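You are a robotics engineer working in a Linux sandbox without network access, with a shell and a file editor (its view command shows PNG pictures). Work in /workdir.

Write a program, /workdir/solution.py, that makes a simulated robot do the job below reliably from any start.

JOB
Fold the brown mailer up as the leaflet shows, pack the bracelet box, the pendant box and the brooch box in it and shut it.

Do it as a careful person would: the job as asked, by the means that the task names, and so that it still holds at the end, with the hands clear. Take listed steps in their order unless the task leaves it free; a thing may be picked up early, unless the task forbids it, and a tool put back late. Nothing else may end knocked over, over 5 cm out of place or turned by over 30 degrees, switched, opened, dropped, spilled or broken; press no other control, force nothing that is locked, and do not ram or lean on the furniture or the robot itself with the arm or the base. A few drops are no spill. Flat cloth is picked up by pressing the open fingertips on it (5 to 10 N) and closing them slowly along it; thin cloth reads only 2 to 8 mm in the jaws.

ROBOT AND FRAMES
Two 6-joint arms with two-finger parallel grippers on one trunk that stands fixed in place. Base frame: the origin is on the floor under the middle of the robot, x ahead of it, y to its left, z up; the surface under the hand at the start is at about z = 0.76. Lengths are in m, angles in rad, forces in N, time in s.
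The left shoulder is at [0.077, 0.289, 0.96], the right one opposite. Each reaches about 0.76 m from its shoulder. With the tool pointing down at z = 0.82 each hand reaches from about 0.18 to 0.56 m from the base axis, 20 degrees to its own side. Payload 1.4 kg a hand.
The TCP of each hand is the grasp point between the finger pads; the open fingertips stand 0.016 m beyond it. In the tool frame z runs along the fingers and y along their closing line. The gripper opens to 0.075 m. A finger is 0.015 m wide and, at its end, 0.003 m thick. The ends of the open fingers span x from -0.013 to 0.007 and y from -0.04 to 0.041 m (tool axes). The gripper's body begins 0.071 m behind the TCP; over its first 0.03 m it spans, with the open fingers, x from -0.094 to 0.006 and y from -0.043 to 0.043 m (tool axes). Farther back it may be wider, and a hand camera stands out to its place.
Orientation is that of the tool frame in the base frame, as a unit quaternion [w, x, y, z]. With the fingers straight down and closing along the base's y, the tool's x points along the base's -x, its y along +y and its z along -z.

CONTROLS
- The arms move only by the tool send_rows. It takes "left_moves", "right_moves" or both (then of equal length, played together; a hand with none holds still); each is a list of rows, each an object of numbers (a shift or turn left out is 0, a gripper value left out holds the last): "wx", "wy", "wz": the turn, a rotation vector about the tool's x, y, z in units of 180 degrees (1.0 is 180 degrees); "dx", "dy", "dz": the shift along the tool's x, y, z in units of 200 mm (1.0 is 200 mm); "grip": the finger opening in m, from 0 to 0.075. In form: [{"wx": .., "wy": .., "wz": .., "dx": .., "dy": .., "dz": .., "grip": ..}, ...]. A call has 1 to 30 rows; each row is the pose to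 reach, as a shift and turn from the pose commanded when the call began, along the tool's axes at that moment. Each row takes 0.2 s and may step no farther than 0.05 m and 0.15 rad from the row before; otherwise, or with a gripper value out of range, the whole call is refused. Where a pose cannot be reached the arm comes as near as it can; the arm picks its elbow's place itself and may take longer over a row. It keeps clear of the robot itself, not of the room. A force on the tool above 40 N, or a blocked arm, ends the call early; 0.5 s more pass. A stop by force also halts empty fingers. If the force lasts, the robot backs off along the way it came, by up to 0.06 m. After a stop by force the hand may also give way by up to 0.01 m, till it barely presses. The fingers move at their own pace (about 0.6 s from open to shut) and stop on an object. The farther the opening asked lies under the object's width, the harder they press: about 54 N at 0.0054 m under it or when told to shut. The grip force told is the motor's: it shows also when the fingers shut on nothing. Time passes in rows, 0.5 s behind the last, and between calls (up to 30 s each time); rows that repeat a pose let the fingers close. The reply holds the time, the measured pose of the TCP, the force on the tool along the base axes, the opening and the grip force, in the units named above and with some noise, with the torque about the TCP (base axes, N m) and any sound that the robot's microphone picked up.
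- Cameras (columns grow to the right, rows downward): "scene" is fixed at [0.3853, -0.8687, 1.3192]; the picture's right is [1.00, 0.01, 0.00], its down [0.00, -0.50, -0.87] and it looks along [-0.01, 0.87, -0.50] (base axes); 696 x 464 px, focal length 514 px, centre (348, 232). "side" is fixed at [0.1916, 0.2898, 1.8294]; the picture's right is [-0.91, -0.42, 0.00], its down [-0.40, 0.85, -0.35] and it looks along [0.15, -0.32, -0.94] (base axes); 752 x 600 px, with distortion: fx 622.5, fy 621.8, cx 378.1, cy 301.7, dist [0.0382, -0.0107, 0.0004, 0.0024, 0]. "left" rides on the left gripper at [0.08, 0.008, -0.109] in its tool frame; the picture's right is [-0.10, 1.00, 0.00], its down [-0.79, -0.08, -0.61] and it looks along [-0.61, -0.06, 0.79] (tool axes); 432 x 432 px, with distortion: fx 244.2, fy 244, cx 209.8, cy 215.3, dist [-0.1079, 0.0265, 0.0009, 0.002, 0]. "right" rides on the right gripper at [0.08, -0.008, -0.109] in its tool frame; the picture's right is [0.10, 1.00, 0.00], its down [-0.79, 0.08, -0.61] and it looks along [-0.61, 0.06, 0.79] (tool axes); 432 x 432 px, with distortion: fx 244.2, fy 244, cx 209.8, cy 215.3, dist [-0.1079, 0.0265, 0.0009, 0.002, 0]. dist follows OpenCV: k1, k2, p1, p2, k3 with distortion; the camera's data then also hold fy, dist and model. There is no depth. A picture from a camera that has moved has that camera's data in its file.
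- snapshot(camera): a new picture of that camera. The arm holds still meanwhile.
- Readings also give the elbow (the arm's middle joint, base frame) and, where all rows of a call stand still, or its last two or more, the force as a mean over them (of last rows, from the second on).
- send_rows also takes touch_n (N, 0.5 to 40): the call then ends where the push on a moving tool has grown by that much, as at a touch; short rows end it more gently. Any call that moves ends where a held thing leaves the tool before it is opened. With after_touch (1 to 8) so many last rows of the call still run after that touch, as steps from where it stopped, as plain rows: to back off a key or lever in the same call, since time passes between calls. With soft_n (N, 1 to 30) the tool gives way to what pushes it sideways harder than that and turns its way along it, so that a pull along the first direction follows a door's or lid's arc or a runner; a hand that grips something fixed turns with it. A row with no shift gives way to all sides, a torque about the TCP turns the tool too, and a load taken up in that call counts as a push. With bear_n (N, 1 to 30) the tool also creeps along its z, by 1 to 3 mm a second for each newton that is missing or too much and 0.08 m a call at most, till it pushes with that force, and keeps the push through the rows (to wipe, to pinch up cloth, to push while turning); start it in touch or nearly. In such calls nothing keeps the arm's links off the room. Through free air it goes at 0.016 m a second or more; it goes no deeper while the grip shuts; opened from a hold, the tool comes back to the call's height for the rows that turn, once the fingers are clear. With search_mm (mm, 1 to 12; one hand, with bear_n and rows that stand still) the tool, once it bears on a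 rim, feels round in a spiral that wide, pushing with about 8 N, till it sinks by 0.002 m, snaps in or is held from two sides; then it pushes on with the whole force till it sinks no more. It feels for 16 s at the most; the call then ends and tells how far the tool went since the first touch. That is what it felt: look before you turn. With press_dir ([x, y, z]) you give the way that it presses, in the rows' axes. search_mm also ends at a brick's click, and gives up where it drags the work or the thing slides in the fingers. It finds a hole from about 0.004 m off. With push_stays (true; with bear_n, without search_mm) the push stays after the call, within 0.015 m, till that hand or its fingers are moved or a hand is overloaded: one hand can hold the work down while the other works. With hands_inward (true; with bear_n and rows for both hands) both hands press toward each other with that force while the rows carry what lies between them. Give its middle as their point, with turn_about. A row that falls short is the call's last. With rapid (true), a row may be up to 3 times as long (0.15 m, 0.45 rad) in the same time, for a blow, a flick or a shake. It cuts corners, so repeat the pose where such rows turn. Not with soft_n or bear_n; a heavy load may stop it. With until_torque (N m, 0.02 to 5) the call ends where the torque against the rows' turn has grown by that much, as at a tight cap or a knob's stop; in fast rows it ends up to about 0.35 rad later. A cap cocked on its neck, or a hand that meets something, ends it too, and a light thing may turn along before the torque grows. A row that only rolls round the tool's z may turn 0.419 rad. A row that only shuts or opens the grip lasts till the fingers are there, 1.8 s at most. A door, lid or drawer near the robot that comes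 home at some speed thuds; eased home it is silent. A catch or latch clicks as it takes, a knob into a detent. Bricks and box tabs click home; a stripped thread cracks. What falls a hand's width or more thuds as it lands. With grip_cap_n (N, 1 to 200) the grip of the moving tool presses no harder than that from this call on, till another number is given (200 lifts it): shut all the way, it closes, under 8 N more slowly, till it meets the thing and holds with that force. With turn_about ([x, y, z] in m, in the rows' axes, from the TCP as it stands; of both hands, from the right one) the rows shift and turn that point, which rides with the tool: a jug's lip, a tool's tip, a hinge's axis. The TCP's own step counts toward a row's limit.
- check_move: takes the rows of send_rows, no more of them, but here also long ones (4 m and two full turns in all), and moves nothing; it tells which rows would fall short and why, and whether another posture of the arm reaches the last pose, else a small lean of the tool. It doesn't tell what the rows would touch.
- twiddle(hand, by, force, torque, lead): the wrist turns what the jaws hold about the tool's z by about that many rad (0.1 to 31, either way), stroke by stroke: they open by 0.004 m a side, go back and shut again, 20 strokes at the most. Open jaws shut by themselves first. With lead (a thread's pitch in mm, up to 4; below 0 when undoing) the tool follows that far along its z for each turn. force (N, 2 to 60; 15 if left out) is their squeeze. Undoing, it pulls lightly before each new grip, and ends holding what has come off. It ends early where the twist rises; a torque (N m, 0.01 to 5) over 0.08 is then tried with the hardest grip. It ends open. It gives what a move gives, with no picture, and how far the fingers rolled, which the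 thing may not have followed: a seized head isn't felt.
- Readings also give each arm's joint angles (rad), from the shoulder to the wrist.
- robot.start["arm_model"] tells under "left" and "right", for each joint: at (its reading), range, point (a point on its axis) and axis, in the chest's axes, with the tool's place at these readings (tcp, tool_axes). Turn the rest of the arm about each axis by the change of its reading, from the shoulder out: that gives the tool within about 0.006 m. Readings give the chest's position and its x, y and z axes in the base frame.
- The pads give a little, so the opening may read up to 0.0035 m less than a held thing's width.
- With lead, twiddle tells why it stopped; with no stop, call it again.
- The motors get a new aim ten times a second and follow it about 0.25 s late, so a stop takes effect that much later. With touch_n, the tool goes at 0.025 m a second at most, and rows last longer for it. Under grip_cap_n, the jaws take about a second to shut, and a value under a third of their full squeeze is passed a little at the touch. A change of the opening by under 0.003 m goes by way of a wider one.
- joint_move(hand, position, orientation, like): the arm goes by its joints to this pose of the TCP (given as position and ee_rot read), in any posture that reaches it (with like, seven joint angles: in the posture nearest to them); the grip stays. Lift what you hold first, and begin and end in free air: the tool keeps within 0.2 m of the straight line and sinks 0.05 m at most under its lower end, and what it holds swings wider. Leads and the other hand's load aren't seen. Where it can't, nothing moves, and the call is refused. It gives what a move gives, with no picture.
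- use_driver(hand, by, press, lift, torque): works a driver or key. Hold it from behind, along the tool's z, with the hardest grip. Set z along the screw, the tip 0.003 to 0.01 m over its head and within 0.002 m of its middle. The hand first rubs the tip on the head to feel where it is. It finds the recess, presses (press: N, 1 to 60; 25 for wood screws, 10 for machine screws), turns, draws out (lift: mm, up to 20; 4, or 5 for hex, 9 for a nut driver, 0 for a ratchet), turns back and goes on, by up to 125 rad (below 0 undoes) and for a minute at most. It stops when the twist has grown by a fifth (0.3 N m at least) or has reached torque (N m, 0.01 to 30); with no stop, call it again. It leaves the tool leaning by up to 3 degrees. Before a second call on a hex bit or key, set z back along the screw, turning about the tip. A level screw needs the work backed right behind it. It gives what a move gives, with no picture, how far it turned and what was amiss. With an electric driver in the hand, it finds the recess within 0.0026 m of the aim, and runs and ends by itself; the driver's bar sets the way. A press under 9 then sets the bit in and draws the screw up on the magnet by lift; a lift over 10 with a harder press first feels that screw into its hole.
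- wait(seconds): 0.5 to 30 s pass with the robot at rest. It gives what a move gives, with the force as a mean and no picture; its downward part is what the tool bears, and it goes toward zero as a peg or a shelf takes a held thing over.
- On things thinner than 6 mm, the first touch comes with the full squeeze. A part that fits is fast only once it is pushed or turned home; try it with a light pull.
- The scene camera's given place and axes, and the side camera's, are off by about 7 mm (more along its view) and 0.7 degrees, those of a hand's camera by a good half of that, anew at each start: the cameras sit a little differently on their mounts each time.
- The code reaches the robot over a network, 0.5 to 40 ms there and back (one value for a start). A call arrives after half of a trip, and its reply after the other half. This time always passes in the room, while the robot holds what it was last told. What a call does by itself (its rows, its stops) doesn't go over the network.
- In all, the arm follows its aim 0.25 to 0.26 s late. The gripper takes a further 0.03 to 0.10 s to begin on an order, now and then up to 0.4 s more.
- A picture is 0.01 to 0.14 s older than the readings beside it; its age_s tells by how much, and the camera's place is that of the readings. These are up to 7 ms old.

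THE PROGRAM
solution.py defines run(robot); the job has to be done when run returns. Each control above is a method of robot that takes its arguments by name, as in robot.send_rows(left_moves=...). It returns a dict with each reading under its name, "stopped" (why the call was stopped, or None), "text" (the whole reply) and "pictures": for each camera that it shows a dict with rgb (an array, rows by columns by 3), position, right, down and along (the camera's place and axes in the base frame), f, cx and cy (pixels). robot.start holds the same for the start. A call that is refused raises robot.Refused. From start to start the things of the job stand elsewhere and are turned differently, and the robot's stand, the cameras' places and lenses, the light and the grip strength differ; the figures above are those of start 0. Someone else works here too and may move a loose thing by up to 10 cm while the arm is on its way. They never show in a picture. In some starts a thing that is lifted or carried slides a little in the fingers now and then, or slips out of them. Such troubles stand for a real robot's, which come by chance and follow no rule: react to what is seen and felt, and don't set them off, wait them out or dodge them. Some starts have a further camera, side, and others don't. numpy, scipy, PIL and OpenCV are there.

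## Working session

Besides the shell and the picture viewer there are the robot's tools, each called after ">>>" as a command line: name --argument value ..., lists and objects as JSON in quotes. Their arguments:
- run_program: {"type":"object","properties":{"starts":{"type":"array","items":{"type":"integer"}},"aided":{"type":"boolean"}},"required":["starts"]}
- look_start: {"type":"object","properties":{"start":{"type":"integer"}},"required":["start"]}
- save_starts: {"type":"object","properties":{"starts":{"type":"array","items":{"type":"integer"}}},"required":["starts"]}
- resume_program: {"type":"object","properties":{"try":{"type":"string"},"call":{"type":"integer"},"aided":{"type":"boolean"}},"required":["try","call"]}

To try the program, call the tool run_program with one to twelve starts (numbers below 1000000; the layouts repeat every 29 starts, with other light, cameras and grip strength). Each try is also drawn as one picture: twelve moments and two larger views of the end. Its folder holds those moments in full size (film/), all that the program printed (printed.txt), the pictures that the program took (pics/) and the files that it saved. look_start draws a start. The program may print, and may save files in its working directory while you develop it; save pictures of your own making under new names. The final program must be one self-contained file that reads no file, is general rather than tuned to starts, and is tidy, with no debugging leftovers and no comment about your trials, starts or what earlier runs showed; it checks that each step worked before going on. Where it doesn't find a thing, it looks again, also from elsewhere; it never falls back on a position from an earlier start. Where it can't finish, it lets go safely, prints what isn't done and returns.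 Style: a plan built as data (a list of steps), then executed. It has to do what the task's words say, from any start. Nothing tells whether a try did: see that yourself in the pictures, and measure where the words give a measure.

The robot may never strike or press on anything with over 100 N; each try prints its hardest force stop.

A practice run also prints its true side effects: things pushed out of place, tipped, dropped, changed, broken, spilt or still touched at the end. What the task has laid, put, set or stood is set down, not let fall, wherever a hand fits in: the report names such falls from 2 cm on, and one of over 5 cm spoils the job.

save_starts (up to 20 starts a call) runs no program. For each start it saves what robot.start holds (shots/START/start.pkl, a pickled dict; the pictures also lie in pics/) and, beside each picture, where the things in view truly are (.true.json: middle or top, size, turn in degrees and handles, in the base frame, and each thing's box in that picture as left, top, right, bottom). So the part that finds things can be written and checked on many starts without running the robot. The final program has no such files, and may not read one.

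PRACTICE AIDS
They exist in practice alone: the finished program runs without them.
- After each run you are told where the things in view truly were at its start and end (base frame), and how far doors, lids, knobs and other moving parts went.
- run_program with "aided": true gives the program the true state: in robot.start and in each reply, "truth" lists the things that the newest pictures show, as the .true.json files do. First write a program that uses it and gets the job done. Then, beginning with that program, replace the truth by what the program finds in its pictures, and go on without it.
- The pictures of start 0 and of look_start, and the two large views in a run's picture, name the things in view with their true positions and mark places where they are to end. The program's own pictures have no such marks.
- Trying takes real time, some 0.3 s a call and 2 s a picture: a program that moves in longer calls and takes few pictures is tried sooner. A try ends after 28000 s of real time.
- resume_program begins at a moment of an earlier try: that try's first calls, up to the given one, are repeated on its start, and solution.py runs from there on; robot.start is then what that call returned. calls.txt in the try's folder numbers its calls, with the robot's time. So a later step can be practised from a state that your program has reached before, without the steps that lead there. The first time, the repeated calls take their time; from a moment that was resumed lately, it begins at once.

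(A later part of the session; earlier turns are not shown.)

```bash
cd /workdir; cat src/h_plan.py; cat src/g_job.py
```

```text
# ---------------------------------------------------------------- the plan

@dataclass
class Step:
    name: str
    action: Callable
    subject: str
    done: Callable
    station: Station = None
    creases: tuple = ()  # those that the step may leave at any angle
    tries: int = 4
    vital: bool = True


def bent(low, high, *creases):
    """A test of whether these creases' angles add up to something between low and high."""
    return lambda job: low <= sum(job.angles[name] for name in creases) <= high


def wing_can_be_gripped(job):
    return on_face("left lid wing", job.angles, 60, 212)[2] > 12


def ears_folded(side):
    return lambda job: min(job.angles[f"{side} {end} ear"] for end in ("front", "back")) >= EAR_LEAST


def lid_is_clear(job):
    return bent(0, 80, "back wall", "lid")(job) or len(job.packed) == len(BOX_SIZES)


def is_shut(job):
    return on_face("lid", job.angles, PANELS["lid"].length, 0)[2] < 80


def build_plan():
    plan = [
        Step("move the boxes out of the way", Job.clear_way, "", lambda job: job.erected() or not job.in_the_way(),
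             tries=10, vital=False),
        Step("lift a lid wing", Job.crease_wing, "left", wing_can_be_gripped, FOR_BACK, ("left lid wing",)),
        Step("raise the back wall", Job.back_wall, "left", bent(72, 110, "back wall"), FOR_BACK,
             ("back wall", "lid", "left lid wing", "left back ear", "right back ear")),
        Step("raise the front wall", Job.front_wall, "left", bent(72, 110, "front wall"), FOR_FRONT,
             ("front wall", "left front ear", "right front ear"))]
    plan += [Step(f"fold the {side} ears in", Job.ears, side, ears_folded(side), FOR_FRONT,
                  (f"{side} front ear", f"{side} back ear")) for side in SIGN]
    for side in SIGN:
        creases = tuple(side_swings(side, 0, 0))
        plan += [
            Step(f"raise the {side} side", Job.raise_side, side, bent(40, 290, *creases),
                 FOR_RIGHT_EDGE if side == "right" else FOR_SIDES, creases),
            Step(f"roll the {side} side in", Job.roll_side, side, lambda job, side=side: side in job.standing_sides(),
                 FOR_SIDES, creases),
            Step(f"click the {side} tabs home", Job.latch_side, side, lambda job, side=side: job.latched[side] >= 2,
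                 FOR_SIDES, creases, tries=2, vital=False)]
    plan += [Step("lean the lid back", Job.lean_lid, "right", lid_is_clear, FOR_LID, ("lid", "tuck flap"), tries=2, vital=False)]
    plan += [Step(f"pack the {name}", Job.pack, name, lambda job, name=name: name in job.packed, FOR_LID, tries=9)
             for name in BOX_SIZES]
    plan += [Step("push the boxes clear of the walls", Job.tidy, "", lambda job: not job.jutting(), FOR_LID, vital=False)]
    plan += [Step("fold the tuck flap", Job.tuck_flap, "right", bent(52, 115, "tuck flap"), FOR_LID, ("lid", "tuck flap"))]
    plan += [Step(f"fold the {side} lid wing", Job.lid_wing, side, bent(87, 120, f"{side} lid wing"), FOR_LID,
                  ("lid", "tuck flap", f"{side} lid wing")) for side in ("right", "left")]
    return plan + [Step("shut the lid", Job.shut, "right", is_shut, FOR_LID,
                        ("lid", "tuck flap", "left lid wing", "right lid wing"), tries=5)]


def run(robot):
    job, plan = Job(robot), build_plan()
    try:
        job.find_blank()
        job.survey()
        job.scan_table()
        job.execute(plan)
    except Failed as failure:
        print(f"Giving up: {failure}.")
        job.withdraw()
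    undone = [step.name for step in plan if not step.done(job)]
    print("Not done: " + "; ".join(undone) if undone else "The mailer is folded, packed and shut.")
# ---------------------------------------------------------------- the job

@dataclass
class Station:
    """Where the mailer has to lie for the hands to reach a piece of work."""
    place: tuple  # x, y and heading
    slack: float
    ground: list  # points of the mailer that need the table under them


FOR_BACK = Station((372, 135, 24), 20, [(216, 165, 0), (-50, 0, 0)])
FOR_FRONT = Station((424, 140, -3), 17, [(-144, 35, 0), (0, -145, 0)])
FOR_SIDES = Station((424, 140, -3), 30, [(-6, 261, 0), (-45, -75, 0)])
FOR_RIGHT_EDGE = Station((424, 140, -3), 70, [(-6, -261, 0)])
FOR_LID = Station((414, 120, 0), 12, [(-45, -75, 0)])
HANDY = np.array([450, -230])
EAR_LEAST = 74


class Job(Watcher):
    def __init__(self, robot):
        super().__init__(robot)
        self.latched = dict.fromkeys(SIGN, 0)
        self.set_aside = set()

    def note(self, *a): pass

    def peek(self, *a): pass

    def trace_follow(self, stroke, cuts, **options):
        for first, last in zip(cuts, [*cuts[1:], None]):
            self.follow(stroke, slice(first, last), **options)
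            self.note(f"m{last}", stroke.side, stroke.poses[first:last][-1])

    def drag(self, goal):
        way = goal - self.place
        way /= max(1, norm(way[:2]) / 150, abs(way[2]) / 35)
        shifts = inv(self.frame) @ placed(*(self.place + np.outer(np.linspace(0, 1.15, 6), way)).T)
        holds = self.choose(*(dragging(side, shifts, self.angles) for side in SIGN))
        lengths = [norm(np.ptp(put(hold.poses, TIP), axis=0)) for hold in holds]
        for hold, force in zip(holds, 4 + 9 * np.divide(lengths, max(lengths))):
            self.press(hold, force)
            hold.forces = hold.forces[0] + .42 * force * unit(np.gradient(put(hold.poses, TIP), axis=0))
        self.glide({hold.side: (hold.poses, None, hold.forces) for hold in holds}, rest=2)
        self.let_go(*holds)
        self.place = self.place + way
        self.note("dragged")

    def pry(self, hold, stroke):
        """Lifts an edge a little and lets it sink gently, so that it stays proud of the table for the finger to get under."""
        side, inward = stroke.side, unit(stroke.forces[3])
        self.press(hold, HOLD, -3 * inward)
        self.begin(stroke)
        height = self.feel_down(side, stroke.poses[1], 12)
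        stroke = replace(stroke, poses=pose(p=height * EZ) @ stroke.poses)

        def along_edge(speed, *rows):
            out, up, push, bear = np.transpose(rows)
            self.move(side, pose(p=np.outer(up, EZ) - np.outer(out, inward)) @ stroke.poses[2],
                      forces=np.outer(push, inward) - np.outer(bear, EZ), speed=speed)

        along_edge(20, (5, 0, 0, 1.5), (0, 0, 2.5, 2), (0, 0, 4.5, 2))
        along_edge(8, (0, 1, 2.5, 0), (0, 4, 2, 0), (0, 8, 0, 0), (3, 8, 0, 0))
        self.note(f"nick {height:.1f}")
        along_edge(20, (5, 3, 0, 0), (5, 0, 0, 1.5), (0, 0, 2.5, 2), (0, 0, 7, 2))
        self.follow(stroke, slice(3, 9), speed=25)
        self.note("pry", side, stroke.poses[8])
        return stroke.after(8)

    def expect_card_in(self, side):
        if self.read_gap(side) < 1:
            raise Failed(f"the {side} hand has no card between its fingers")

    def sweep(self, stroke, dwell=5):
        self.begin(stroke)
        self.follow(stroke, slice(1, None))
        self.wait(dwell)
        self.note("top", stroke.side, stroke.poses[-1])
        self.move(stroke.side, stroke.poses[:6:-1])

    def crease_wing(self, side):
        name, pry = f"{side} lid wing", wing_creasing(side)
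        spots = [(x, y * SIGN[side]) for x in (170, 150, 115, 90, 50) for y in (0, -40)]
        hold, pry = self.choose(holding(OTHER[side], spots, on=("lid", "back wall", "floor")), pry)
        caught = self.pry(hold, pry)
        self.follow(caught, slice(1, None), speed=40, rest=10)
        self.note("creased", side, caught.poses[-1])
        self.move(side, pose(p=np.outer((0, 20, 20), PANELS[name].out) + np.outer((0, 0, 25), EZ)) @ caught.poses[0])
        self.angles[name] = 28
        self.let_go(hold)
        self.note("off")

    def back_wall(self, side):
        name, lift = f"{side} lid wing", back_raising(side, self.angles)
        spots = [(x, y * SIGN[side]) for y in (0, -40) for x in (-28, -38, -48)]
        hold, lift = self.choose(holding(OTHER[side], spots, lift.angles), lift)
        self.begin(lift)
        self.press(hold, 12)
        self.follow(lift, slice(1, 3), speed=50)
        self.grip(side, 0, 25)
        self.note("grip", side, lift.poses[2])
        self.expect_card_in(side)
        self.follow(lift, slice(3, 7), speed=50)
        self.note("m6", side, lift.poses[6])
        lift.forces[7:] += np.clip(lift.forces[6] - self.read_force(side), -6, 6)
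        self.follow(lift, slice(7, 10), speed=50)
        self.grip(side, 0)
        self.note("m9", side, lift.poses[9])
        self.expect_card_in(side)
        self.bear(lift, 10, (-1, 0, -19))
        self.wait(5)
        self.note("top", side, lift.poses[10])
        self.follow(lift, slice(11, 14), speed=50, rest=8)
        self.note("back", side, lift.poses[13])
        self.follow(lift, slice(14, None))
        self.note("off")
        self.let_go(hold)
        self.angles.update({"back wall": 87, "lid": -15, name: 0, "left back ear": -40, "right back ear": -40})

    def front_wall(self, side):
        pry = front_raising(side)
        spots = [(x, y * SIGN[side]) for y in (0, -20, -50) for x in (24, 30)]
        hold, pry = self.choose(holding(OTHER[side], spots, pry.angles), pry)
        caught = self.pry(hold, pry)
        self.follow(caught, slice(1, -1), speed=40, rest=1)
        if self.read_force(side)[2] > -3:
            raise Failed("the front wall slipped off the finger")
        self.bear(caught, -1, (3, 0, -20))
        self.wait(5)
        self.note("top", side, caught.poses[-1])
        self.move(side, [*caught.poses[:3:-1], pose(p=30 * EZ) @ caught.poses[4]])
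        self.note("off")
        self.let_go(hold)
        self.angles.update({"front wall": 92, "left front ear": -30, "right front ear": -30})

    def ears(self, side):
        s = SIGN[side]
        sweeps = [ear_folding(side, end, self.angles) for end in ("back", "front")
                  if self.angles[f"{side} {end} ear"] < EAR_LEAST]
        hold, *sweeps = self.choose(holding(OTHER[side], [(x, -145 * s) for x in (0, -20)], on=(f"{OTHER[side]} outer wall",)), *sweeps)
        self.press(hold, 14)
        for sweep in sweeps:
            self.sweep(sweep, 4)
            self.move(side, sweep.poses[7] @ pose(p=-60 * EZ))
            self.note("off")
            self.angles.update(dict.fromkeys(sweep.angles, 88))
        self.let_go(hold)

    def raise_side(self, side):
        pry = side_raising(side)
        hold, pry = self.choose(floor_holding(OTHER[side], pry.angles), pry)
        caught = self.pry(hold, pry)
        self.follow(caught, slice(1, None), speed=50)
        self.wait(4)
        self.note("top", side, caught.poses[-1])
        self.move(side, caught.poses[:0:-1])
        self.angles.update(side_swings(side, 38, 39, 39))
        self.let_go(hold)

    def roll_side(self, side):
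        roll = side_rolling(side, self.angles)
        hold, roll = self.choose(floor_holding(OTHER[side], roll.angles), roll)
        self.press(hold, 15)
        self.begin(roll)
        self.clicks = 0
        self.trace_follow(roll, (1, 5, 9, 11), speed=40, rest=3)
        self.grip(side, 0)
        self.note("grip", side)
        self.angles.update({**side_swings(side, 90, 180), f"{side} front ear": 90, f"{side} back ear": 90})
        self.sink_tabs(side, roll.poses[-1])
        self.let_go(hold)

    def latch_side(self, side):
        roll = side_rolling(side, self.angles)
        astride, = self.choose(Stroke(side, roll.poses[:, -1:], roll.cost, 28, touches=roll.touches))
        self.travel(side, pose(p=85 * EZ) @ astride.poses[0], 28)
        self.clicks = self.latched[side]
        self.sink_tabs(side, astride.poses[0])

    def sink_tabs(self, side, astride):
        """Strokes a side wall downwards in a light pinch, which sinks its tabs into their slots, and presses it home."""
        for _ in range(2):
            self.grip(side, 24)
            self.move(side, pose(p=16 * EZ) @ astride)
            self.grip(side, 0, 5)
            self.move(side, pose(p=3 * EZ) @ astride, forces=-7 * EZ, speed=12, rest=1)
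            self.note("slid", side)
            self.move(side, pose(p=6 * EZ) @ astride)
            if self.clicks >= 2:
                break
        self.grip(side, 28)
        self.move(side, pose(p=[(0, -2 * SIGN[side], up) for up in (80, 80, 66)]) @ astride, (28, 0, 0))
        self.move(side, pose(p=(0, -2 * SIGN[side], 65)) @ astride, forces=-18 * EZ, speed=20, rest=4)
        self.note("seat", side)
        self.move(side, pose(p=[(0, -2 * SIGN[side], up) for up in (66, 90)]) @ astride)
        self.latched[side] = self.clicks

    def clamp(self, hold):
        self.begin(hold)
        self.move(hold.side, hold.poses[1], rest=1)
        self.grip(hold.side, 0)
        self.note("grip", hold.side, hold.poses[1])
        self.expect_card_in(hold.side)

    def unclamp(self, hold):
        self.grip(hold.side, 34)
        self.move(hold.side, hold.poses[-1] @ pose(p=-60 * EZ))

    def slide_tray(self, side, goal):
        shifts = inv(self.frame) @ placed(*np.linspace(self.place, goal, 5).T)
        hold, = self.choose(wall_holding(side, shifts))
        self.clamp(hold)
        self.follow(hold, slice(1, None), speed=40, rest=2)
        self.note("slid", side, hold.poses[-1])
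        self.unclamp(hold)
        self.place = goal

    def lean_lid(self, side):
        """Bends the lid back by its flap, out of the way of the hand that packs."""
        lid = np.r_[np.linspace(self.angles["lid"], -46, 5)[1:], -32, -20]
        hold, bend = self.choose(wall_holding(OTHER[side]), flap_twisting(side, self.angles, lid, 0 * lid + self.angles["tuck flap"]))
        self.clamp(hold)
        self.clamp(bend)
        self.follow(bend, slice(2, 6), speed=40, rest=10)
        self.follow(bend, slice(6, None), speed=40)
        self.angles["lid"] = lid[-1]
        self.unclamp(bend)
        self.unclamp(hold)

    def tuck_flap(self, side):
        """Twists the flap far over, then bends the lid forward by it, so that the lid springs back upright."""
        upright = 90 - self.angles["back wall"]
        lid = np.r_[np.linspace(self.angles["lid"], upright - 36, 7)[1:], upright + np.array([-25, -10, 10, 29, 15, 0])]
        flap = np.r_[np.linspace(self.angles["tuck flap"], 124, 7)[1:], 95, 76, 80, 82, 77, 70]
        hold, twist = self.choose(wall_holding(OTHER[side], swings={"lid": 0, "tuck flap": 76}),
                                  flap_twisting(side, self.angles, lid, flap))
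        self.clamp(hold)
        self.clamp(twist)
        self.follow(twist, slice(2, 8), speed=40, rest=15)
        self.note("top", side, twist.poses[7])
        self.follow(twist, slice(8, 10), speed=40)
        self.angles.update({"lid": lid[7], "tuck flap": flap[7]})
        self.unclamp(hold)
        self.stand_by(hold.side)
        self.follow(twist, slice(10, 12), speed=40, rest=10)
        self.note("forward", side, twist.poses[11])
        self.follow(twist, slice(12, None), speed=40)
        self.unclamp(twist)
        self.angles.update({"lid": lid[-1], "tuck flap": flap[-1]})

    def lid_wing(self, side):
        """One hand bears down on the upright lid through its flap while the other rolls a wing over."""
        lid = 90 - self.angles["back wall"]
        upright = {"lid": lid, "tuck flap": self.angles["tuck flap"] + .5 * (lid - self.angles["lid"])}
        hold, roll = self.choose(flap_twisting(OTHER[side], self.angles, *upright.values()),
                                 wing_rolling(side, {**self.angles, **upright}))
        self.clamp(hold)
        self.move(hold.side, hold.poses[2], forces=-6 * EZ, speed=30, rest=2)
        self.angles.update(upright)
        self.note("held", hold.side, hold.poses[2])
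        self.begin(roll)
        self.trace_follow(roll, (1, 8), speed=40)
        self.wait(4)
        self.note("dwelt", side)
        self.follow(roll, slice(None, 7, -1), speed=40)
        self.move(side, pose(p=np.outer((25, 60), SIGN[side] * EY)) @ roll.poses[8])
        self.move(hold.side, hold.poses[2])
        self.note("off")
        self.unclamp(hold)
        self.angles[f"{side} lid wing"] = 98

    def shut(self, side):
        """One hand leads the flap in behind the front wall; the other takes the lid over and presses it home."""
        press, = self.choose(lid_pressing(OTHER[side], self.angles))
        if self.angles["back wall"] + self.angles["lid"] < 158 or self.angles["tuck flap"] < 82:
            tuck, = self.choose(flap_tucking(side, self.angles))
            self.clamp(tuck)
            self.trace_follow(tuck, (2, 7), speed=30)
            self.angles.update({name: swing[-1] for name, swing in tuck.angles.items()})
            self.begin(press)
            self.follow(press, 1, speed=30, rest=2)
            self.note("held", press.side, press.poses[1])
            self.grip(side, 9)
            self.move(side, tuck.poses[-1] @ pose(p=-55 * EZ), speed=30)
        else:
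            self.begin(press)
        self.follow(press, slice(2, None), speed=25, rest=12)
        self.note("pressed", press.side, press.poses[-1])
        self.move(press.side, pose(p=45 * EZ) @ press.poses[-1], speed=30)
        self.angles.update({"back wall": 90, "lid": 90, "tuck flap": 90})

    # ------------------------------------------------------------ the boxes

    def lower(self, side, goal, slack):
        """Takes a hand down to a pose, or until it touches something not more than `slack` above it."""
        try:
            self.move(side, goal, speed=25, touch_n=12)
        except Failed:
            if self.hand(side)[2, 3] - goal[2, 3] > slack:
                raise

    def plan_carry(self, name, targets, costs, lift, limit):
        for side in ("right", "left"):
            with suppress(Failed):
                return self.choose(carrying(side, name, inv(self.frame) @ self.boxes[name], targets, costs, lift), limit=limit)[0]
        return None

    def carry(self, name, stroke):
        """Takes a last look at a box from just above it, picks it up and sets it down."""
        side, planned = stroke.side, self.boxes[name]
        if side == "left":
            self.park("right")
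        self.travel(side, stroke.poses[0], WIDE, rest=2)
        if not (self.at_tray(name) or self.spot(name, [self.view(side)], 150)):
            self.search_box(name)
        moved = inv(planned) @ self.boxes[name]
        self.note(f"moved {moved[:2, 3]} {compass(moved[:, 0]):.0f}")
        if norm(moved[:2, 3]) > 15 or abs(compass(moved[:, 0])) > 10 or norm((self.hand(side) - stroke.poses[0])[:, 3]) > 20:
            raise Failed(f"the {name} is no longer where it was")
        stroke.poses[:3] = inv(self.frame) @ self.boxes[name] @ inv(planned) @ self.frame @ stroke.poses[:3]
        self.move(side, pose(p=24 * EZ) @ stroke.poses[1], stroke.gaps[1])
        self.lower(side, stroke.poses[1], 7)
        self.grip(side, 0, 30)
        self.note("grip", side, stroke.poses[1])
        if not self.holds_box(side, name):
            raise Failed(f"the fingers have missed the {name}")
        self.carried[side] = name, inv(self.frame @ stroke.poses[1]) @ self.boxes.pop(name)
        try:
            self.move(side, stroke.poses[2])
            self.set_down(side, stroke.poses[3], stroke.poses[5])
        except Failed:
            if side in self.carried and self.holds_box(side, name):
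                self.move(side, pose(p=30 * EZ) @ self.hand(side))
                self.set_down(side, stroke.poses[2], stroke.poses[1])
            raise
        finally:
            self.carried.clear()

    def holds_box(self, side, name):
        return -7 < self.read_gap(side) - BOX_SIZES[name][1] < 4

    def set_down(self, side, above, goal):
        name, held = self.carried[side]
        self.travel(side, above, 0)
        self.move(side, pose(p=28 * EZ) @ goal)
        if not self.holds_box(side, name):
            raise Failed(f"the {name} has slipped out of the fingers")
        self.lower(side, goal, 26)
        self.note("grip down", side, goal)
        self.carried.clear()
        self.boxes[name] = self.frame @ goal @ held
        self.grip(side, BOX_SIZES[name][1] + 6)
        self.move(side, above)

    def elbow_room(self, name, places, route):
        """How far a box at each of these places is from the other boxes and from the mailer on its route."""
        rim = put(lying(name, *places.T)[:, None], box_points(name)) * (1, 1, 0) + (TABLE + 1) * EZ
        angles = self.angles if self.erected() else {}
        rooms = [card_distance(put(inv(placed(*place)), rim), angles) for place in route]
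        if not self.erected():
            rooms.append(norm(put(inv(placed(*route[-1])), rim) - (-6, -282, 0)) - 38)
        others = [distance_to_box(rim, *other) for other in self.boxes.items() if other[0] != name]
        return np.min(rooms, (0, 2)), np.min(others + [np.full(rim.shape[:2], 99)], (0, 2))

    def put_aside(self, name, route):
        """Moves a box to a bare part of the table from which it is easy to pack."""
        places = choices(range(280, 620, 20), range(-380, -100, 20), range(5, 180, 15)).T
        x, y, yaw = places.T
        card, others = self.elbow_room(name, places, route)
        rim = put(lying(name, x, y, yaw)[:, None], box_points(name))[..., :2]
        clutter = KDTree(TABLE_GRID[~self.bare, :2]).query(rim)[0].min(1)
        costs = (tight(card, 25, 45) + tight(others, 22, 40) + tight(clutter, 8, 25)
                 + (np.hypot(x - HANDY[0], y - HANDY[1]) / 250) ** 2 + .6 * np.sin(np.radians(yaw - 50)) ** 2)
        best = np.concatenate([np.flatnonzero(yaw == each)[np.argsort(costs[yaw == each])[:2]] for each in np.unique(yaw)])
        best = best[costs[best] < 4]
        stroke = len(best) and self.plan_carry(name, inv(self.frame) @ lying(name, *places[best].T), 2 * costs[best], 55, 2.5)
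        if stroke:
            self.carry(name, stroke)
        else:
            self.pull(name, route)

    def pull(self, name, route):
        """Draws a box that cannot be gripped where it lies into the open, with the fingertips on its top."""
        where = self.boxes[name]
        bearing, length = choices(range(0, 360, 20), (50, 80, 110))
        ways = spin(turn(EZ, bearing), np.outer(length, EX))
        places = np.r_[where[:2, 3], compass(where[:, 0])] + ways
        rooms = [np.minimum(*self.elbow_room(name, places - share * ways, route[:1])) for share in (0, .5)]
        way = ways[(tight(rooms[0], 15, 35) + tight(rooms[1], 0, 10) + norm(places[:, :2] - HANDY) / 60).argmin()]
        stroke, = self.choose(pulling("right", name, *put(inv(self.frame), where[:3, 3] + np.outer((0, 1), way))))
        self.begin(stroke)
        self.follow(stroke, slice(1, 4), speed=40)
        self.note("pulled", stroke.side, stroke.poses[3])
        self.follow(stroke, slice(4, None))
        self.boxes[name] = pose(p=way) @ where
        self.aim_camera(stroke.side, put(inv(self.frame), where[:3, 3] + way), 180 - self.place[2], 25, 300)
        if not self.spot(name, [self.view(stroke.side)], 150):
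            self.search_box(name)

    def in_the_way(self):
        route = self.route()
        return [name for name, where in self.boxes.items()
                if self.elbow_room(name, np.array([[*where[:2, 3], compass(where[:, 0])]]), route)[0] < 12]

    def route(self):
        stations = [FOR_BACK, FOR_FRONT, FOR_SIDES][sum(self.angles[f"{end} wall"] > 60 for end in ("front", "back")):]
        stops = [self.place, *map(self.on_table, stations)]
        return np.concatenate([np.linspace(first, last, 5) for first, last in zip(stops, stops[1:])])

    def clear_way(self, _):
        self.put_aside(min(self.in_the_way(), key=lambda name: self.boxes[name][1, 3]), self.route())

    def pack(self, name):
        if name not in self.boxes:
            self.search_box(name)
        stroke = self.plan_carry(name, *berths(name, self.packed), 105, 6 if self.at_tray(name) or name in self.set_aside else 3.6)
        if stroke:
            self.carry(name, stroke)
        else:
            self.put_aside(name, [self.place])
            self.set_aside.add(name)

    def jutting(self):
        """For each packed box that lies where the lid's wings or flap come down, the way to push it."""
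        ways = {}
        for name, where in self.packed.items():
            for inward, limit in ((EX, 57), (EY, 82.5), (-EY, 82.5)):
                excess = -(box_corners(name, where) @ inward).min() - limit
                if excess > 0:
                    ways[name] = (excess + 6) * inward
        return ways

    def tidy(self, _):
        name, way = max(self.jutting().items(), key=lambda each: norm(each[1]))
        stroke, = self.choose(nudging("left" if way[1] >= 0 else "right", name, self.packed[name], way), limit=6)
        self.park(OTHER[stroke.side])
        self.begin(stroke)
        self.lower(stroke.side, stroke.poses[1], 8)
        self.follow(stroke, slice(2, None), speed=30)
        self.packed[name] = pose(p=way) @ self.packed[name]

    # ------------------------------------------------------------ working through the plan

    def on_table(self, station):
        """The station's place, moved in from the table's edges as far as needed."""
        place = station.place
        for *normal, offset in self.table_edges:
            lack = offset + 18 - (put(placed(*place), station.ground)[:, :2] @ normal).min()
            place = place + max(lack, 0) * np.r_[normal, 0]
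        return place

    def go_to(self, station, slack):
        goal = self.on_table(station)
        for _ in range(0 if self.lid_is_down() else 4):
            way = goal - self.place
            if max(norm(way[:2]), 4.5 * abs(way[2])) < slack and self.table_room(put(self.frame, station.ground)).min() > 8:
                break
            if self.standing_sides():
                self.slide_tray(self.standing_sides()[0], goal)
            else:
                self.drag(goal)
            self.look()

    def withdraw(self):
        """Lets go of everything and backs the hands away, the one that holds the mailer down last."""
        for side in sorted(SIGN, key=lambda side: -self.arms[side].force[2]):
            with suppress(Failed):
                here = self.hand(side)
                if self.crowding(side, (self.frame @ here)[None], self.read_gap(side), spare=25)[0][0] > 0:
                    self.move(side, here)
                    self.grip(side, min(self.read_gap(side) + 12, WIDE))
                    self.move(side, pose(p=8 * EZ) @ here @ pose(p=-70 * EZ), speed=40)

    def attempt(self, step, again):
        try:
            if step.station:
                self.go_to(step.station, 10 if again else step.station.slack)
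            self.note(f"## {step.name}")
            if not step.done(self):
                step.action(self, step.subject)
            self.whim = 0
        except Failed as failure:
            self.whim += .3
            print(f"Trouble while trying to {step.name}: {failure}.")
            self.withdraw()
        self.look(step.creases)

    def execute(self, plan):
        """Always works on the first step whose result is not there, so that a step that came undone is repeated."""
        tries = Counter()
        while step := next((step for step in plan if not step.done(self)), None):
            tries[step.name] += 1
            if tries[step.name] <= step.tries:
                self.attempt(step, tries[step.name] > 1)
            elif step.vital:
                raise Failed(f"could not {step.name}")
            else:
                plan = [other for other in plan if other is not step]
```

```bash
cd /workdir; cat src/f_look.py; cat src/e_strokes.py
```

```text
# ---------------------------------------------------------------- looking at the work

TABLE_GRID = choices(range(180, 760, 5), range(-440, 100, 5), [TABLE]).T
OVERVIEWS = [("right", 300, -230), ("right", 440, -220), ("right", 580, -170),
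             ("right", 450, 20), ("left", 340, 350), ("left", 560, 350)]


class Watcher(Rig):
    """Keeps track of the mailer and the boxes with the scene camera and the two hand cameras."""

    def __init__(self, robot):
        super().__init__(robot)
        pictures = robot.start["pictures"]
        self.scene_pose = stated_pose(pictures["scene"])
        for side, arm in self.arms.items():
            arm.camera = inv(self.read_pose(side)) @ stated_pose(pictures[side])
        self.seen_angles = dict(self.angles)
        self.packed = {}
        self.bare = np.zeros(len(TABLE_GRID), bool)
        self.casts = dict.fromkeys(("scene", *SIGN), np.ones(3))
        self.casts = {camera: self.view_of(camera, pictures[camera]).table_cast() for camera in self.casts}

    def view_of(self, camera, picture):
        balls = []
        for side, arm in self.arms.items():
            q = self.read_joints(side)
            upper_arm = put(arm.links(q)[1], choices((20,), (0,), range(-80, 250, 40)).T)
            balls += [np.c_[arm.balls(arm.true(q), self.read_gap(side)), BALL_RADII * 1.1 + 4],
                      np.c_[upper_arm, np.full(len(upper_arm), 45)]]
        if camera == "scene":
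            return View(camera, picture, self.scene_pose, np.concatenate(balls), self.casts[camera])
        arm = self.arms[camera]
        joints = arm.ik(stated_pose(picture) @ inv(arm.camera))
        view = View(camera, picture, arm.eye(joints), np.concatenate(balls), self.casts[camera])
        view.joints = joints
        return view

    def view(self, camera):
        return self.view_of(camera, self.robot.snapshot(camera=camera)["pictures"][camera])

    def park(self, side):
        s = SIGN[side]
        self.travel(side, inv(self.frame) @ pose(turn(EZ, 45 * s) @ DOWN, (235, 480 * s, 1010)), WIDE)

    def aim_camera(self, side, target, bearing, lean, distance):
        stroke, = self.choose(viewing(side, self.arms[side].camera, target, bearing, lean, distance))
        self.travel(side, stroke.poses[0], WIDE, rest=2)

    def stand_by(self, side, aside=0):
        """Takes a hand to where it is out of the way and its camera sees the mailer."""
        self.aim_camera(side, (25, 20 * SIGN[side], 60), (105 + aside) * SIGN[side], 38, 380)

    def survey_poses(self, side, count):
        """Widely differing poses, in a short order, from which that hand's camera sees much of the flat blank."""
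        arm, other = self.arms[side], self.arms[OTHER[side]]
        roll, lean, towards, x, y, distance = self.random.uniform((-180, 0, -180, -30, -90, 210), (180, 65, 180, 150, 90, 330), (1500, 6)).T
        R = pointing(roll, lean, towards)
        poses = self.frame @ tip_at(R, np.c_[x, y, 0 * x], put(arm.camera, np.outer(distance, (0, -.3, .95))))
        q = arm.motor(poses)
        cramp, balls = self.crowding(side, poses[:, None], WIDE)
        good = ((joint_room(q) > .12) & (cramp[:, 0] == 0) & ((balls[:, 0, :, 2] - BALL_RADII).min(-1) > TABLE + 80)
                & (self.elbowing(balls[:, 0], other.balls(other.pose, other.gap)) == 0))
        poses, q = poses[good], q[good]
        if len(q) < count:
            raise Failed(f"the {side} camera cannot be brought over the blank")
        picked = [0]
        while len(picked) < count:
            picked.append(norm(q[:, None] - q[picked]).min(1).argmax())
        here = arm.ik(arm.aim)
        while picked:
            nearest = picked.pop(np.abs(q[picked] - here).max(1).argmin())
            here = q[nearest]
            yield inv(self.frame) @ poses[nearest]

    def find_blank(self):
        for side in SIGN:
            self.park(side)
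        scene = self.view("scene")
        rough = search_place([scene], np.array([400, 100, 0.0]), self.angles, 360, 180)
        self.place = fit_card([scene], rough, self.angles, {}, (20, 20, 5), (.005, 4), (12, 9, 5, 3)).place

    def survey(self):
        """Calibrates both arms and all three cameras on the flat blank."""
        views = []
        for side in SIGN:
            for goal in self.survey_poses(side, 15):
                self.travel(side, goal, WIDE, rest=2)
                views.append(self.view(side))
            self.park(side)
        for reaches in ((30, 24, 18, 12, 9, 5, 3), (9, 5, 3)):
            self.place, misses = calibrate(self.arms.values(), views, self.place, reaches)
        scene = self.view("scene")
        fit = fit_card([scene], self.place, self.angles, {}, [1e-3] * 3, (.02, 15), (14, 9, 5, 3, 3))
        self.note(f"misses {np.sort(misses).round(1)} scene {fit.agreement:.2f}")
        if np.percentile(misses, 80) > 2.5 or fit.agreement < .5:
            raise Failed("the pictures of the blank disagree")
        self.scene_pose = scene.pose
        self.table_edges = find_table_edges([scene, *views], self.place)

    def look(self, creases=()):
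        """Measures the mailer and what lies in it; the creases named are searched over their whole range."""
        for aside in (0, 35, -25):
            for side in SIGN:
                with suppress(Failed):
                    self.stand_by(side, aside)
            views = [self.view(camera) for camera in (*SIGN, "scene")]
            fit = read_mailer(views, self.place, (self.angles, self.seen_angles), creases, self.settled())
            if fit.agreement > .72 and fit.support > 150:
                break
        else:
            raise Failed("the mailer cannot be made out in the pictures")
        self.fit = fit
        self.place, self.angles = fit.place, fit.angles
        for side in self.standing_sides():
            self.angles.update({**side_swings(side, 90, 180), f"{side} front ear": 90, f"{side} back ear": 90})
        if self.angles["back wall"] + self.angles["lid"] > 160:
            self.angles.update({"left lid wing": 96, "right lid wing": 96})
        self.seen_angles = dict(self.angles)
        self.boxes.update({name: self.frame @ where for name, where in self.packed.items()})
        if self.erected() and self.angles["tuck flap"] < 30:
            self.look_into_tray(views[:2])

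    def look_into_tray(self, views):
        for name in BOX_SIZES:
            if name not in self.boxes or self.at_tray(name):
                where, score = find_box_at_tray(views, name, self.place, self.angles, self.random)
                self.note(f"tray {name} {score:.2f}")
                if score > .4:
                    self.boxes[name] = where
        inside = {name: inv(self.frame) @ where for name, where in self.boxes.items()}
        self.packed = {name: where for name, where in inside.items() if (np.abs(box_corners(name, where)) < (76, 108, 67)).all()}

    def lid_is_down(self):
        return self.angles["back wall"] + self.angles["lid"] > 125

    def settled(self):
        """The creases of the tray, once work on the lid has begun and may hide them."""
        return set(self.angles) - family("lid") - {"back wall", "front wall"} if self.seen_angles["tuck flap"] > 30 else set()

    def at_tray(self, name):
        """Whether a box is in the tray or leans on it."""
        x, y, z = (inv(self.frame) @ self.boxes[name])[:3, 3]
        return abs(x) < 70 and abs(y) < 110 or z > 18

    def standing_sides(self):
        return [side for side in SIGN if self.angles[f"{side} outer wall"] > 82
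                and self.angles[f"{side} wall top"] + self.angles[f"{side} inner wall"] > 135]

    def erected(self):
        return len(self.standing_sides()) == 2

    def overviews(self):
        """Pictures of the table from above, one part after another, as long as more are asked for."""
        for side, x, y in OVERVIEWS:
            try:
                self.aim_camera(side, put(inv(self.frame), (x, y, TABLE)), 180 - self.place[2], 10, 360)
            except Failed:
                continue
            yield self.view(side)

    def spot(self, name, views, reach=None):
        """Updates a box's pose from the picture that shows it best; tells whether one does."""
        spots = choices(range(170, 820, 8), range(-480, 620, 8)).T
        if reach and name in self.boxes:
            spots = spots[norm(spots - self.boxes[name][:2, 3]) < reach]
        found = [(*find_box(view, name, spots), view.camera) for view in views]
        where, score, _ = max(found, key=lambda each: each[1] - .25 * (each[2] == "scene"))
        if score > .45:
            alike = where @ symmetries(name)
            self.boxes[name] = alike[(alike[:, :3, 0] @ self.boxes.get(name, where)[:3, 0]).argmax()]
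        return score > .45

    def scan_table(self):
        """Finds the three boxes, and the parts of the table on which a box could be put aside."""
        views = [self.view("scene"), *islice(self.overviews(), 3)]
        for name in BOX_SIZES:
            self.spot(name, views)
        seen, cluttered = False, False
        for view in views[1:] or views:
            pixels, inside = view.project(TABLE_GRID)
            inside &= sample(view.open, pixels) > 0
            red, yellow, light = sample(np.dstack(view.hues(1.5)), pixels).T
            grey = inside & (np.hypot(red, yellow) < .12)
            grey &= light > np.median(np.r_[light[grey], 0]) - .6
            seen, cluttered = seen | inside, cluttered | inside & ~grey
        covered = card_distance(put(inv(self.frame), TABLE_GRID), self.angles) < 12
        for name, where in self.boxes.items():
            covered |= distance_to_box(TABLE_GRID, name, where) < 25
        self.bare = (seen & ~cluttered | covered) & (self.table_room(TABLE_GRID) > 5)

    def search_box(self, name):
        """Looks for a box all over the table."""
        if not any(self.spot(name, [view]) for view in chain([self.view("scene")], self.overviews())):
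            self.boxes.pop(name, None)
            raise Failed(f"the {name} is nowhere to be seen")


# ---------------------------------------------------------------- movements that fold card

HOLD = 19  # N with which one hand pins the card to the table
SIGHT = np.array([0, -.36, .93])
BERTHS = {"bracelet box": (36, 2), "pendant box": (-22, 33), "brooch box": (-22, -40)}


def compass(vector):
    return np.degrees(np.arctan2(vector[1], vector[0]))


def holding(side, spots, swings=(), on=("floor",)):
    """Shut fingertips standing on the card, clear of all that swings about meanwhile."""
    spot, roll, lean, towards = choices(range(len(spots)), range(-135, 181, 45), (0, 15, 28, 40, 50, 58), range(0, 360, 20))
    wanted = (lean > 0) | (towards == 0)
    spot, roll, lean, towards = spot[wanted].astype(int), roll[wanted], lean[wanted], towards[wanted]
    points = np.c_[np.array(spots)[spot], CARD + 2.5 * np.sin(np.radians(lean))]
    return Stroke(side, tip_at(pointing(roll, lean, towards), points)[:, None], (lean / 70) ** 2 + .1 * spot,
                  forces=-HOLD * EZ, angles=dict(swings), touches=(*on, "table"), pins=True)


def floor_holding(side, swings):
    return holding(side, [(x, y * SIGN[side]) for y in (30, 55, 75) for x in (0, -20)], swings)


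def dragging(side, shifts, angles):
    """Shut fingertips stand on the card and take it along."""
    flap = side_swings(side, 0, 0)
    if max(angles[name] for name in flap) < 8:
        spots = [(-52, 170), (0, 240), (52, 170), (0, 170), (0, 135), (0, 75)]
    else:
        spots, flap = [(0, 75), (-20, 65)], ()
    stand = holding(side, np.multiply(spots, (1, SIGN[side])), on=(*flap, "floor"))
    return Stroke(side, shifts @ stand.poses, stand.cost, forces=-10 * EZ, touches=stand.touches, shifts=shifts, pins=True)


def facing(name, flip, tilt, slant=0.0, yaw=0.0):
    """Tool axes with the fingers closing across a flat panel's edge and the wrist tilted outwards."""
    panel = PANELS[name]
    return (turn(EZ, yaw) @ turn(panel.axis, -np.asarray(tilt)) @ turn(panel.out, slant)
            @ turn(EZ, compass(panel.axis) + flip) @ DOWN)


def on_face(name, swings, radii, along, proud=CARD / 2):
    """Points on a panel's outer face while the card swings."""
    return put(panel_frames(swings)[name], PANELS[name].point(radii, along) - np.multiply.outer(proud, EZ))


def riding(name, swings, radii, along, flip, yaw):
    """Poses of a hand whose fingers lie along both faces of a panel while the card swings."""
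    return panel_frames(swings)[name] @ tip_at(facing(name, flip, 90, yaw=yaw), PANELS[name].point(radii, along), PAD)


def prying(side, name, along, swings, radii, pushes):
    """The pad of one open finger catches a flat panel's cut edge, lifts it and goes on along its outer face."""
    panel, gap = PANELS[name], 50
    beyond, heights, tilts = np.array([(6, 35, 6), (6, 0, 6), (0, 0, 6), (0, 2, 10), (0, 4, 28)]).T
    edge = panel.point(panel.length + beyond, along) + np.outer(heights - CARD / 2, EZ)
    points = on_face(name, swings, radii, along)
    flip, slant, tilt = choices((0, 180), range(-30, 31, 10), (42, 35, 28, 23))[..., None]
    risen = np.maximum.accumulate(points[:, 2])
    tilts = np.minimum(np.r_[tilts, np.interp(risen, (10, 18, 40, 65), (34, 42, 42, 28))], tilt)
    on_heel = facing(name, flip, 0, slant)[..., 2, 0] > 0
    axes = facing(name, flip, tilts, slant * np.where(on_heel, np.r_[0 * heights, np.interp(risen, (10, 45), (0, 1))], 1))
    finger = TIP + np.outer(np.sign(axes[:, 0, :, 1] @ panel.out) * gap / 2, EY)
    forces = -np.outer(np.r_[0, 0, [pushes[0]] * 3, pushes], panel.out)
    forces[1:3, 2] = -1.5, -2
    cost = ((42 - tilt) / 28) ** 2 + (slant / 25) ** 2
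    return Stroke(side, tip_at(axes, np.r_[edge, points], finger[:, None]), cost[:, 0], gap, forces,
                  {name: np.r_[0 * heights, angles] for name, angles in swings.items()}, (name, "table"))


def front_raising(side):
    """Pries the front wall up and folds it far enough over to spring back upright."""
    wall = np.array([8, 15, 22, 30, 38, 50, 65, 80, 100, 122, 140, 156])
    stroke = prying(side, "front wall", 35 * SIGN[side], {"front wall": wall}, np.interp(wall, (38, 72), (70, 59)),
                    np.interp(wall, (35, 65, 140), (7.5, 4, 2.5)))
    stroke.forces[-2:, 2] = -6, -15
    return stroke


def wing_creasing(side):
    """Pries a lid wing up far enough for its edge to stay well off the table."""
    name, wing = f"{side} lid wing", np.array([9, 17, 26, 36, 46, 57])
    return prying(side, name, 216, {name: wing}, 61, np.interp(wing, (30, 57), (7, 3)))


def back_raising(side, angles):
    """Grips a creased wing and by it folds the back wall over and the lid back."""
    name = f"{side} lid wing"
    start = angles["back wall"], angles["lid"], angles[name]
    wall, lid, wing, radii, gaps, pushes = np.array([
        (*start, 110, 40, 0), (*start, 76, 30, 0), (*start, 50, 12, 0),
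        (12, 7, start[2], 50, 0, 1.2), (35, 3, 20, 50, 0, 1.2), (60, -6, 15, 50, 0, 1.2), (85, -20, 15, 50, 0, 2),
        (105, -32, 10, 50, 0, 3), (125, -42, 5, 50, 0, 4), (140, -50, 0, 50, 0, 6), (156, -60, 0, 50, 0, 14),
        (135, -40, 0, 50, 0, 3), (115, -24, -4, 50, 0, 0), (90, 6, -9, 50, 0, -3),
        (92, -17, 0, 50, 0, 0), (92, -17, 0, 50, 36, 0), (92, -17, 4, 95, 36, 0)]).T
    passed = np.maximum.accumulate(wall) <= min(start[0], 100)
    wall[passed], lid[passed] = start[:2]
    swings = {"back wall": wall, "lid": lid, name: wing}
    flip, first, last = choices((0, 180), range(-40, 41, 10), range(-60, 1, 10))[..., None]
    yaw = SIGN[side] * (first + (last - first) * np.minimum(np.maximum.accumulate(wall) / 85, 1))
    forces = spin(panel_frames(swings)["back wall"], EZ) * pushes[:, None]
    return Stroke(side, riding(name, swings, radii, 212, flip, yaw), (np.abs(first - last) / 30 + ((last + 25) / 50) ** 2)[:, 0],
                  gaps, forces, swings, (name, "lid", "table"))


def side_raising(side):
    """Pries a side flap up, stands its outer wall against the ears and bends the inner wall over them."""
    outer, over = np.array([(2, 4), (4, 7), (7, 11), (12, 18), (20, 22), (35, 22), (55, 20), (72, 17), (88, 16),
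                            (88, 45), (88, 75), (88, 102)], float).T
    return prying(side, f"{side} inner wall", -6, side_swings(side, outer, over, np.maximum(over / 2, over - 8)), np.interp(outer + over, (38, 72, 104), (67.5, 52, 26)),
                  np.interp(outer + over, (11, 45, 110, 180), (6, 2.5, 1.5, 0)))


def side_rolling(side, angles):
    """One finger squares the wall's top and rolls the inner wall down; the other backs the outer wall until they pinch."""
    s, name, wall = SIGN[side], f"{side} inner wall", f"{side} outer wall"
    bend = angles[f"{side} wall top"] + angles[name]
    hooked = bend > 75  # then the outer finger has to stand the wall up
    start, bend, spare = (angles[wall], 105, 5) if hooked else (angles[wall] - 8, bend, 40)
    outer = np.r_[start, np.linspace(start, 90, 4), [90] * 8]
    over, radii, tilts, slack, down = np.array(
        [(bend, 22, 20, spare + more, 0) for more in (12, 12, 0, 0, 0)]
        + [((bend + 105) / 2, 22, 20, spare / 2 + 3, 0), (105, 22, 25, 6, 0), (125, 18, 34, 2, 2), (142, 16, 38, -3, 9),
           (145, 40, 25, 0, 0), (150, 67, 10, 0, 0), (165, 67, 0, 0, 0), (180, 67, 0, 0, 0)], float).T
    swings = side_swings(side, outer, over, np.interp(over, (0, 105, 150, 180), (0, 94, 98, 90)))
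    ride = (outer - 90) * hooked
    points = on_face(name, {**swings, wall: outer - ride}, radii, 0, CARD / 2 + 1.5)
    points[0] += 20 * s * EY + 28 * EZ
    points[:, 2] = np.maximum(points[:, 2], 10.5)
    gaps = np.clip((108.2 + slack - s * points[:, 1]) / np.cos(np.radians(tilts)), 9, WIDE)
    flip, slant = choices((0, 180), range(-30, 31, 5))[..., None]
    axes = facing(name, flip, tilts, slant)
    finger = np.zeros(axes.shape[:-1]) + 14.5 * EZ
    finger[..., 1] = -s * np.sign(axes[..., 1, 1]) * (gaps / 2 + 1.5)
    return Stroke(side, PANELS[wall].fold(ride) @ tip_at(axes, points, finger), (slant[:, 0] / 30) ** 2, gaps,
                  -np.outer(down, EZ), swings, (*swings, f"{side} front ear", f"{side} back ear"))


def ear_folding(side, end, angles):
    """Shut fingers swing an ear far inwards; they push low down, so that its wall is not bent back."""
    name, ahead = f"{side} {end} ear", 1 if end == "back" else -1
    start = angles[name] - 26
    swing = np.r_[start, np.linspace(start, 153, 13)]
    radii, heights = np.interp(swing, (-60, 0), (62, 46)), np.interp(swing, (-30, 30, 90), (22, 18, 11))
    frames = panel_frames({**angles, name: swing})[name]
    points = put(frames, PANELS[name].point(radii, ahead * (65 + heights[:, None])) - 3 * EZ)
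    points[:, 2] = np.maximum(points[:, 2], 11)
    roll, lean, first, more = choices(range(-150, 181, 15), range(20, 61, 8), range(-45, 31, 15), (0, 25))[..., None]
    towards = SIGN[side] * (90 + ahead * (first + more * np.interp(swing, (0, 120), (0, 1))))
    poses = tip_at(pointing(roll, lean, towards), points)
    poses[:, 0] = poses[:, 0] @ pose(p=-60 * EZ)
    pushed = np.r_[angles[name], angles[name] + 14, (swing + np.interp(swing, (0, 90), (40, 12)))[2:]]
    return Stroke(side, poses, (((lean - 30) / 40) ** 2 + ((first + 30) / 60) ** 2 + (25 - more) / 200)[:, 0], 0,
                  spin(frames, EZ) * np.r_[0, 0, [1.2] * 12][:, None], {name: pushed}, ("table",))


def wall_holding(side, shifts=np.eye(4)[None], swings=()):
    """The fingers come down over a finished side wall, grip it and take the tray along."""
    flip, yaw, along = choices((0, 180), range(-50, 51, 10), (-25, -40, -5))[..., None]
    name = f"{side} outer wall"
    poses = pose(p=-3.4 * SIGN[side] * EY) @ riding(name, {name: 90}, 60, along[..., None], flip, yaw)
    return Stroke(side, np.concatenate([poses @ pose(p=-60 * EZ), shifts @ poses], 1),
                  ((yaw / 50) ** 2 + np.abs(along + 25) / 100)[:, 0], np.r_[34, [0] * len(shifts)], angles=dict(swings),
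                  touches=(*side_swings(side, 0, 0), f"{side} front ear", f"{side} back ear"), shifts=np.r_[shifts[:1], shifts])


def flap_twisting(side, angles, lid, flap, radius=42):
    """Grips the tuck flap by a corner, and leads both it and the lid through these angles."""
    name = "tuck flap"
    swings = {"lid": np.r_[[angles["lid"]] * 2, lid], name: np.r_[[angles[name]] * 2, flap]}
    flip, yaw = choices((0, 180), range(0, 126, 5))[..., None]
    along = np.interp(yaw, (0, 60, 120), (58, 72, 92))[..., None] * SIGN[side]
    poses = riding(name, {**angles, **swings}, radius, along, flip, yaw * SIGN[side])
    poses[:, 0] = poses[:, 0] @ pose(p=-55 * EZ)
    return Stroke(side, poses, ((yaw[:, 0] - 60) / 80) ** 2, np.r_[36, np.zeros(np.size(lid) + 1)], 0, swings, (name,))


def wing_rolling(side, angles):
    """One finger swings a lid wing round while the other stays behind the lid, until they pinch both."""
    name, panel = f"{side} lid wing", PANELS[f"{side} lid wing"]
    wing = np.r_[angles[name] - 20, np.linspace(angles[name] - 20, 167, 13)]
    points = put(panel.fold(wing), panel.point(46, 199) - 3 * EZ)
    points[0] += 40 * panel.out
    gaps = np.maximum(points[:, 2] - 1.5 + np.interp(wing, (100, 140), (12, 0)), 0)
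    flip, yaw = choices((0, 180), range(-60, 11, 5))[..., None]
    axes = facing(name, flip, 90, yaw=yaw * SIGN[side] + 0 * wing)
    finger = np.zeros(axes.shape[:-1]) + (3, 0, 14.5)
    finger[..., 1] = np.sign(axes[..., 2, 1]) * (gaps / 2 + 1.5)
    poses = panel_frames(angles)["lid"] @ tip_at(axes, points, finger)
    return Stroke(side, poses, (yaw[:, 0] / 50) ** 2, gaps, 0, {**angles, name: wing}, (name, "lid"))


def flap_tucking(side, angles):
    """Grips the side of the tuck flap, lowers the lid by it and leads the flap in behind the front wall."""
    name, back = "tuck flap", angles["back wall"] - 90
    lean = back + angles["lid"]
    lean = np.r_[lean, np.linspace(lean, 55, 6), 60, 64, 67]
    swings = {"lid": lean - back, name: np.r_[angles[name], np.linspace(angles[name], 112, 6), 112, 108, 102]}
    flip, yaw, twist = choices((0, 180), (98, 102, 106), (0, 8, 16, 24))[..., None]
    frames = panel_frames({**angles, **swings})[name]
    point = PANELS[name].point(30, 95 * SIGN[side])
    poses = frames @ tip_at(turn(PANELS[name].axis, twist * np.r_[1, 1, .7, .4, .1, [0] * 5])
                            @ facing(name, flip, 90, yaw=yaw * SIGN[side]), point, PAD)
    poses[:, 0] = poses[:, 0] @ pose(p=-45 * EZ)
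    return Stroke(side, poses, ((yaw - 98) / 20 + (twist / 20) ** 2)[:, 0], np.r_[30, [0] * 9], 0, swings,
                  (name, "lid", f"{side} lid wing"))


def lid_pressing(side, angles):
    """Shut fingertips come down on the half-shut lid and press it home."""
    swings = {"lid": np.array([67, 67, 74, 82, 91]) + 90 - angles["back wall"], "tuck flap": 92}
    points = on_face("lid", {**angles, **swings}, 90, 35 * SIGN[side], 2.5)
    points[0] += 30 * EZ
    roll, lean, towards = choices(range(-135, 181, 45), (0, 15, 30), range(0, 360, 30))[..., None]
    return Stroke(side, tip_at(pointing(roll, lean, towards), points), (lean[:, 0] / 50) ** 2, 0,
                  np.outer((0, -2, -3, -3, -7), EZ), swings, ("lid",))


def carrying(side, name, origin, targets, costs, lift):
    """Grips a box across its width, and sets it down at one of the targets."""
    length, width, height = BOX_SIZES[name]
    alike = symmetries(name)
    grips = np.r_[choices((-20, 0, 10, 17, 24, 32, 45), (0, min(length / 2 - 22, 14)), [4]).T, [(52, length / 2 - 10, 8)]]
    first, flip, target, grip = choices(range(len(alike)), (0, 180), range(len(targets)), range(len(grips))).astype(int)
    slant, along, up = grips[grip].T
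    held = tip_at(pointing(0, slant, 180), np.c_[-along, 0 * up, up - height / 2])
    pick, drop = origin @ alike[first] @ held, targets[target] @ pose(turn(EZ, flip)) @ held
    poses = pose(p=np.outer((60, 0, lift, lift, 30, 0), EZ)) @ np.stack([pick] * 3 + [drop] * 3, 1)
    return Stroke(side, poses, ((slant - 10) / 40) ** 2 + along / 100 + costs[target],
                  width + np.array([21, 21, 4, 4, 4, 4]), touches=(name, "floor", "table"))


def pulling(side, name, first, last):
    """Shut fingertips bear on a box's top and draw its middle from the first point to the last."""
    points = np.array([first, first, first, last, last, last]) + np.outer((45, 13, 11, 11, 13, 45), EZ)
    lean, towards, nearer = choices(range(10, 56, 9), range(140, 241, 10), (0, 10))[..., None]
    forces = np.outer((0, 0, -6, -6, 0, 0), EZ) + np.outer((0, 0, 1, 2.5, 0, 0), unit(last - first))
    poses = tip_at(pointing(towards - 180, lean, towards), points + spin(turn(EZ, towards), EX) * nearer[..., None])
    return Stroke(side, poses, ((lean / 60) ** 2 + nearer / 20)[:, 0], 0, forces, touches=(name, "table"))


def nudging(side, name, where, way):
    """Shut fingers go down between a box and the tray's wall and push the box that way."""
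    inward, corners = unit(way), box_corners(name, where)
    edge = corners[np.argsort(corners @ inward)[:4]].mean(0) * (1, 1, 0) + (corners[:, 2].min() + 8) * EZ
    start = np.clip(edge - 8 * inward, (-60, -95, 9), (60, 95, 60))
    points = np.array([start, start, edge + way - 3 * inward, start, start]) + np.outer((90, 0, 0, 20, 90), EZ)
    flip, lean, slant = choices((0, 180), range(10, 36, 5), range(-30, 31, 10))[..., None]
    axes = turn(inward, slant) @ pointing(compass(inward) + 90 + flip, lean, compass(inward))
    return Stroke(side, tip_at(axes, points), ((lean / 40) ** 2 + (slant / 30) ** 2)[:, 0],
                  touches=(name, "floor", "front wall", "left inner wall", "right inner wall"))


def berths(name, others):
    """Places for a box in the tray and their costs; it is tilted a little, so that the fingers stay clear of the wall."""
    length, width, height = BOX_SIZES[name]
    end = min(51, 84 - length / 2)
    spots = np.r_[[(*BERTHS[name], 0)], choices((-24, 0, 26), np.linspace(-end, end, 5), (0, 22, 41)).T]
    level = pose(turn(EZ, 90), spots + (CARD + height / 2) * EZ)
    middle = put(level[:, None], box_points(name) * (1, 1, 0))
    room = np.min([distance_to_box(middle, *other).min(1) for other in others.items()] + [np.full(len(spots), 99)], 0)
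    spot = spots[(tight(room, 0, 4) + norm((spots - spots[0]) / (90, 250, 25))).argmin()]
    tilt = np.array([6, 9, 12, 15, 18.0])
    rise = (height * np.cos(np.radians(tilt)) + width * np.sin(np.radians(tilt))) / 2
    return pose(turn(EY, -np.sign(spot[0]) * tilt) @ turn(EZ, 90), spot + np.outer(CARD + rise, EZ)), (tilt / 20) ** 2


def viewing(side, camera, target, bearing, lean, distance):
    """Poses in which the hand's camera has the target in the part of its picture that the fingers leave free."""
    roll, more_lean, aside, farther = choices(range(-90, 91, 15), range(-20, 21, 10), range(-45, 46, 15), (0, -40, -80))
    poses = tip_at(pointing(roll, lean + more_lean, bearing + aside), target, put(camera, np.outer(distance + farther, SIGHT)))
    cost = (roll / 90) ** 2 + (more_lean / 20) ** 2 + (aside / 40) ** 2 + (farther / 60) ** 2
    return Stroke(side, poses[:, None], cost, WIDE)
```

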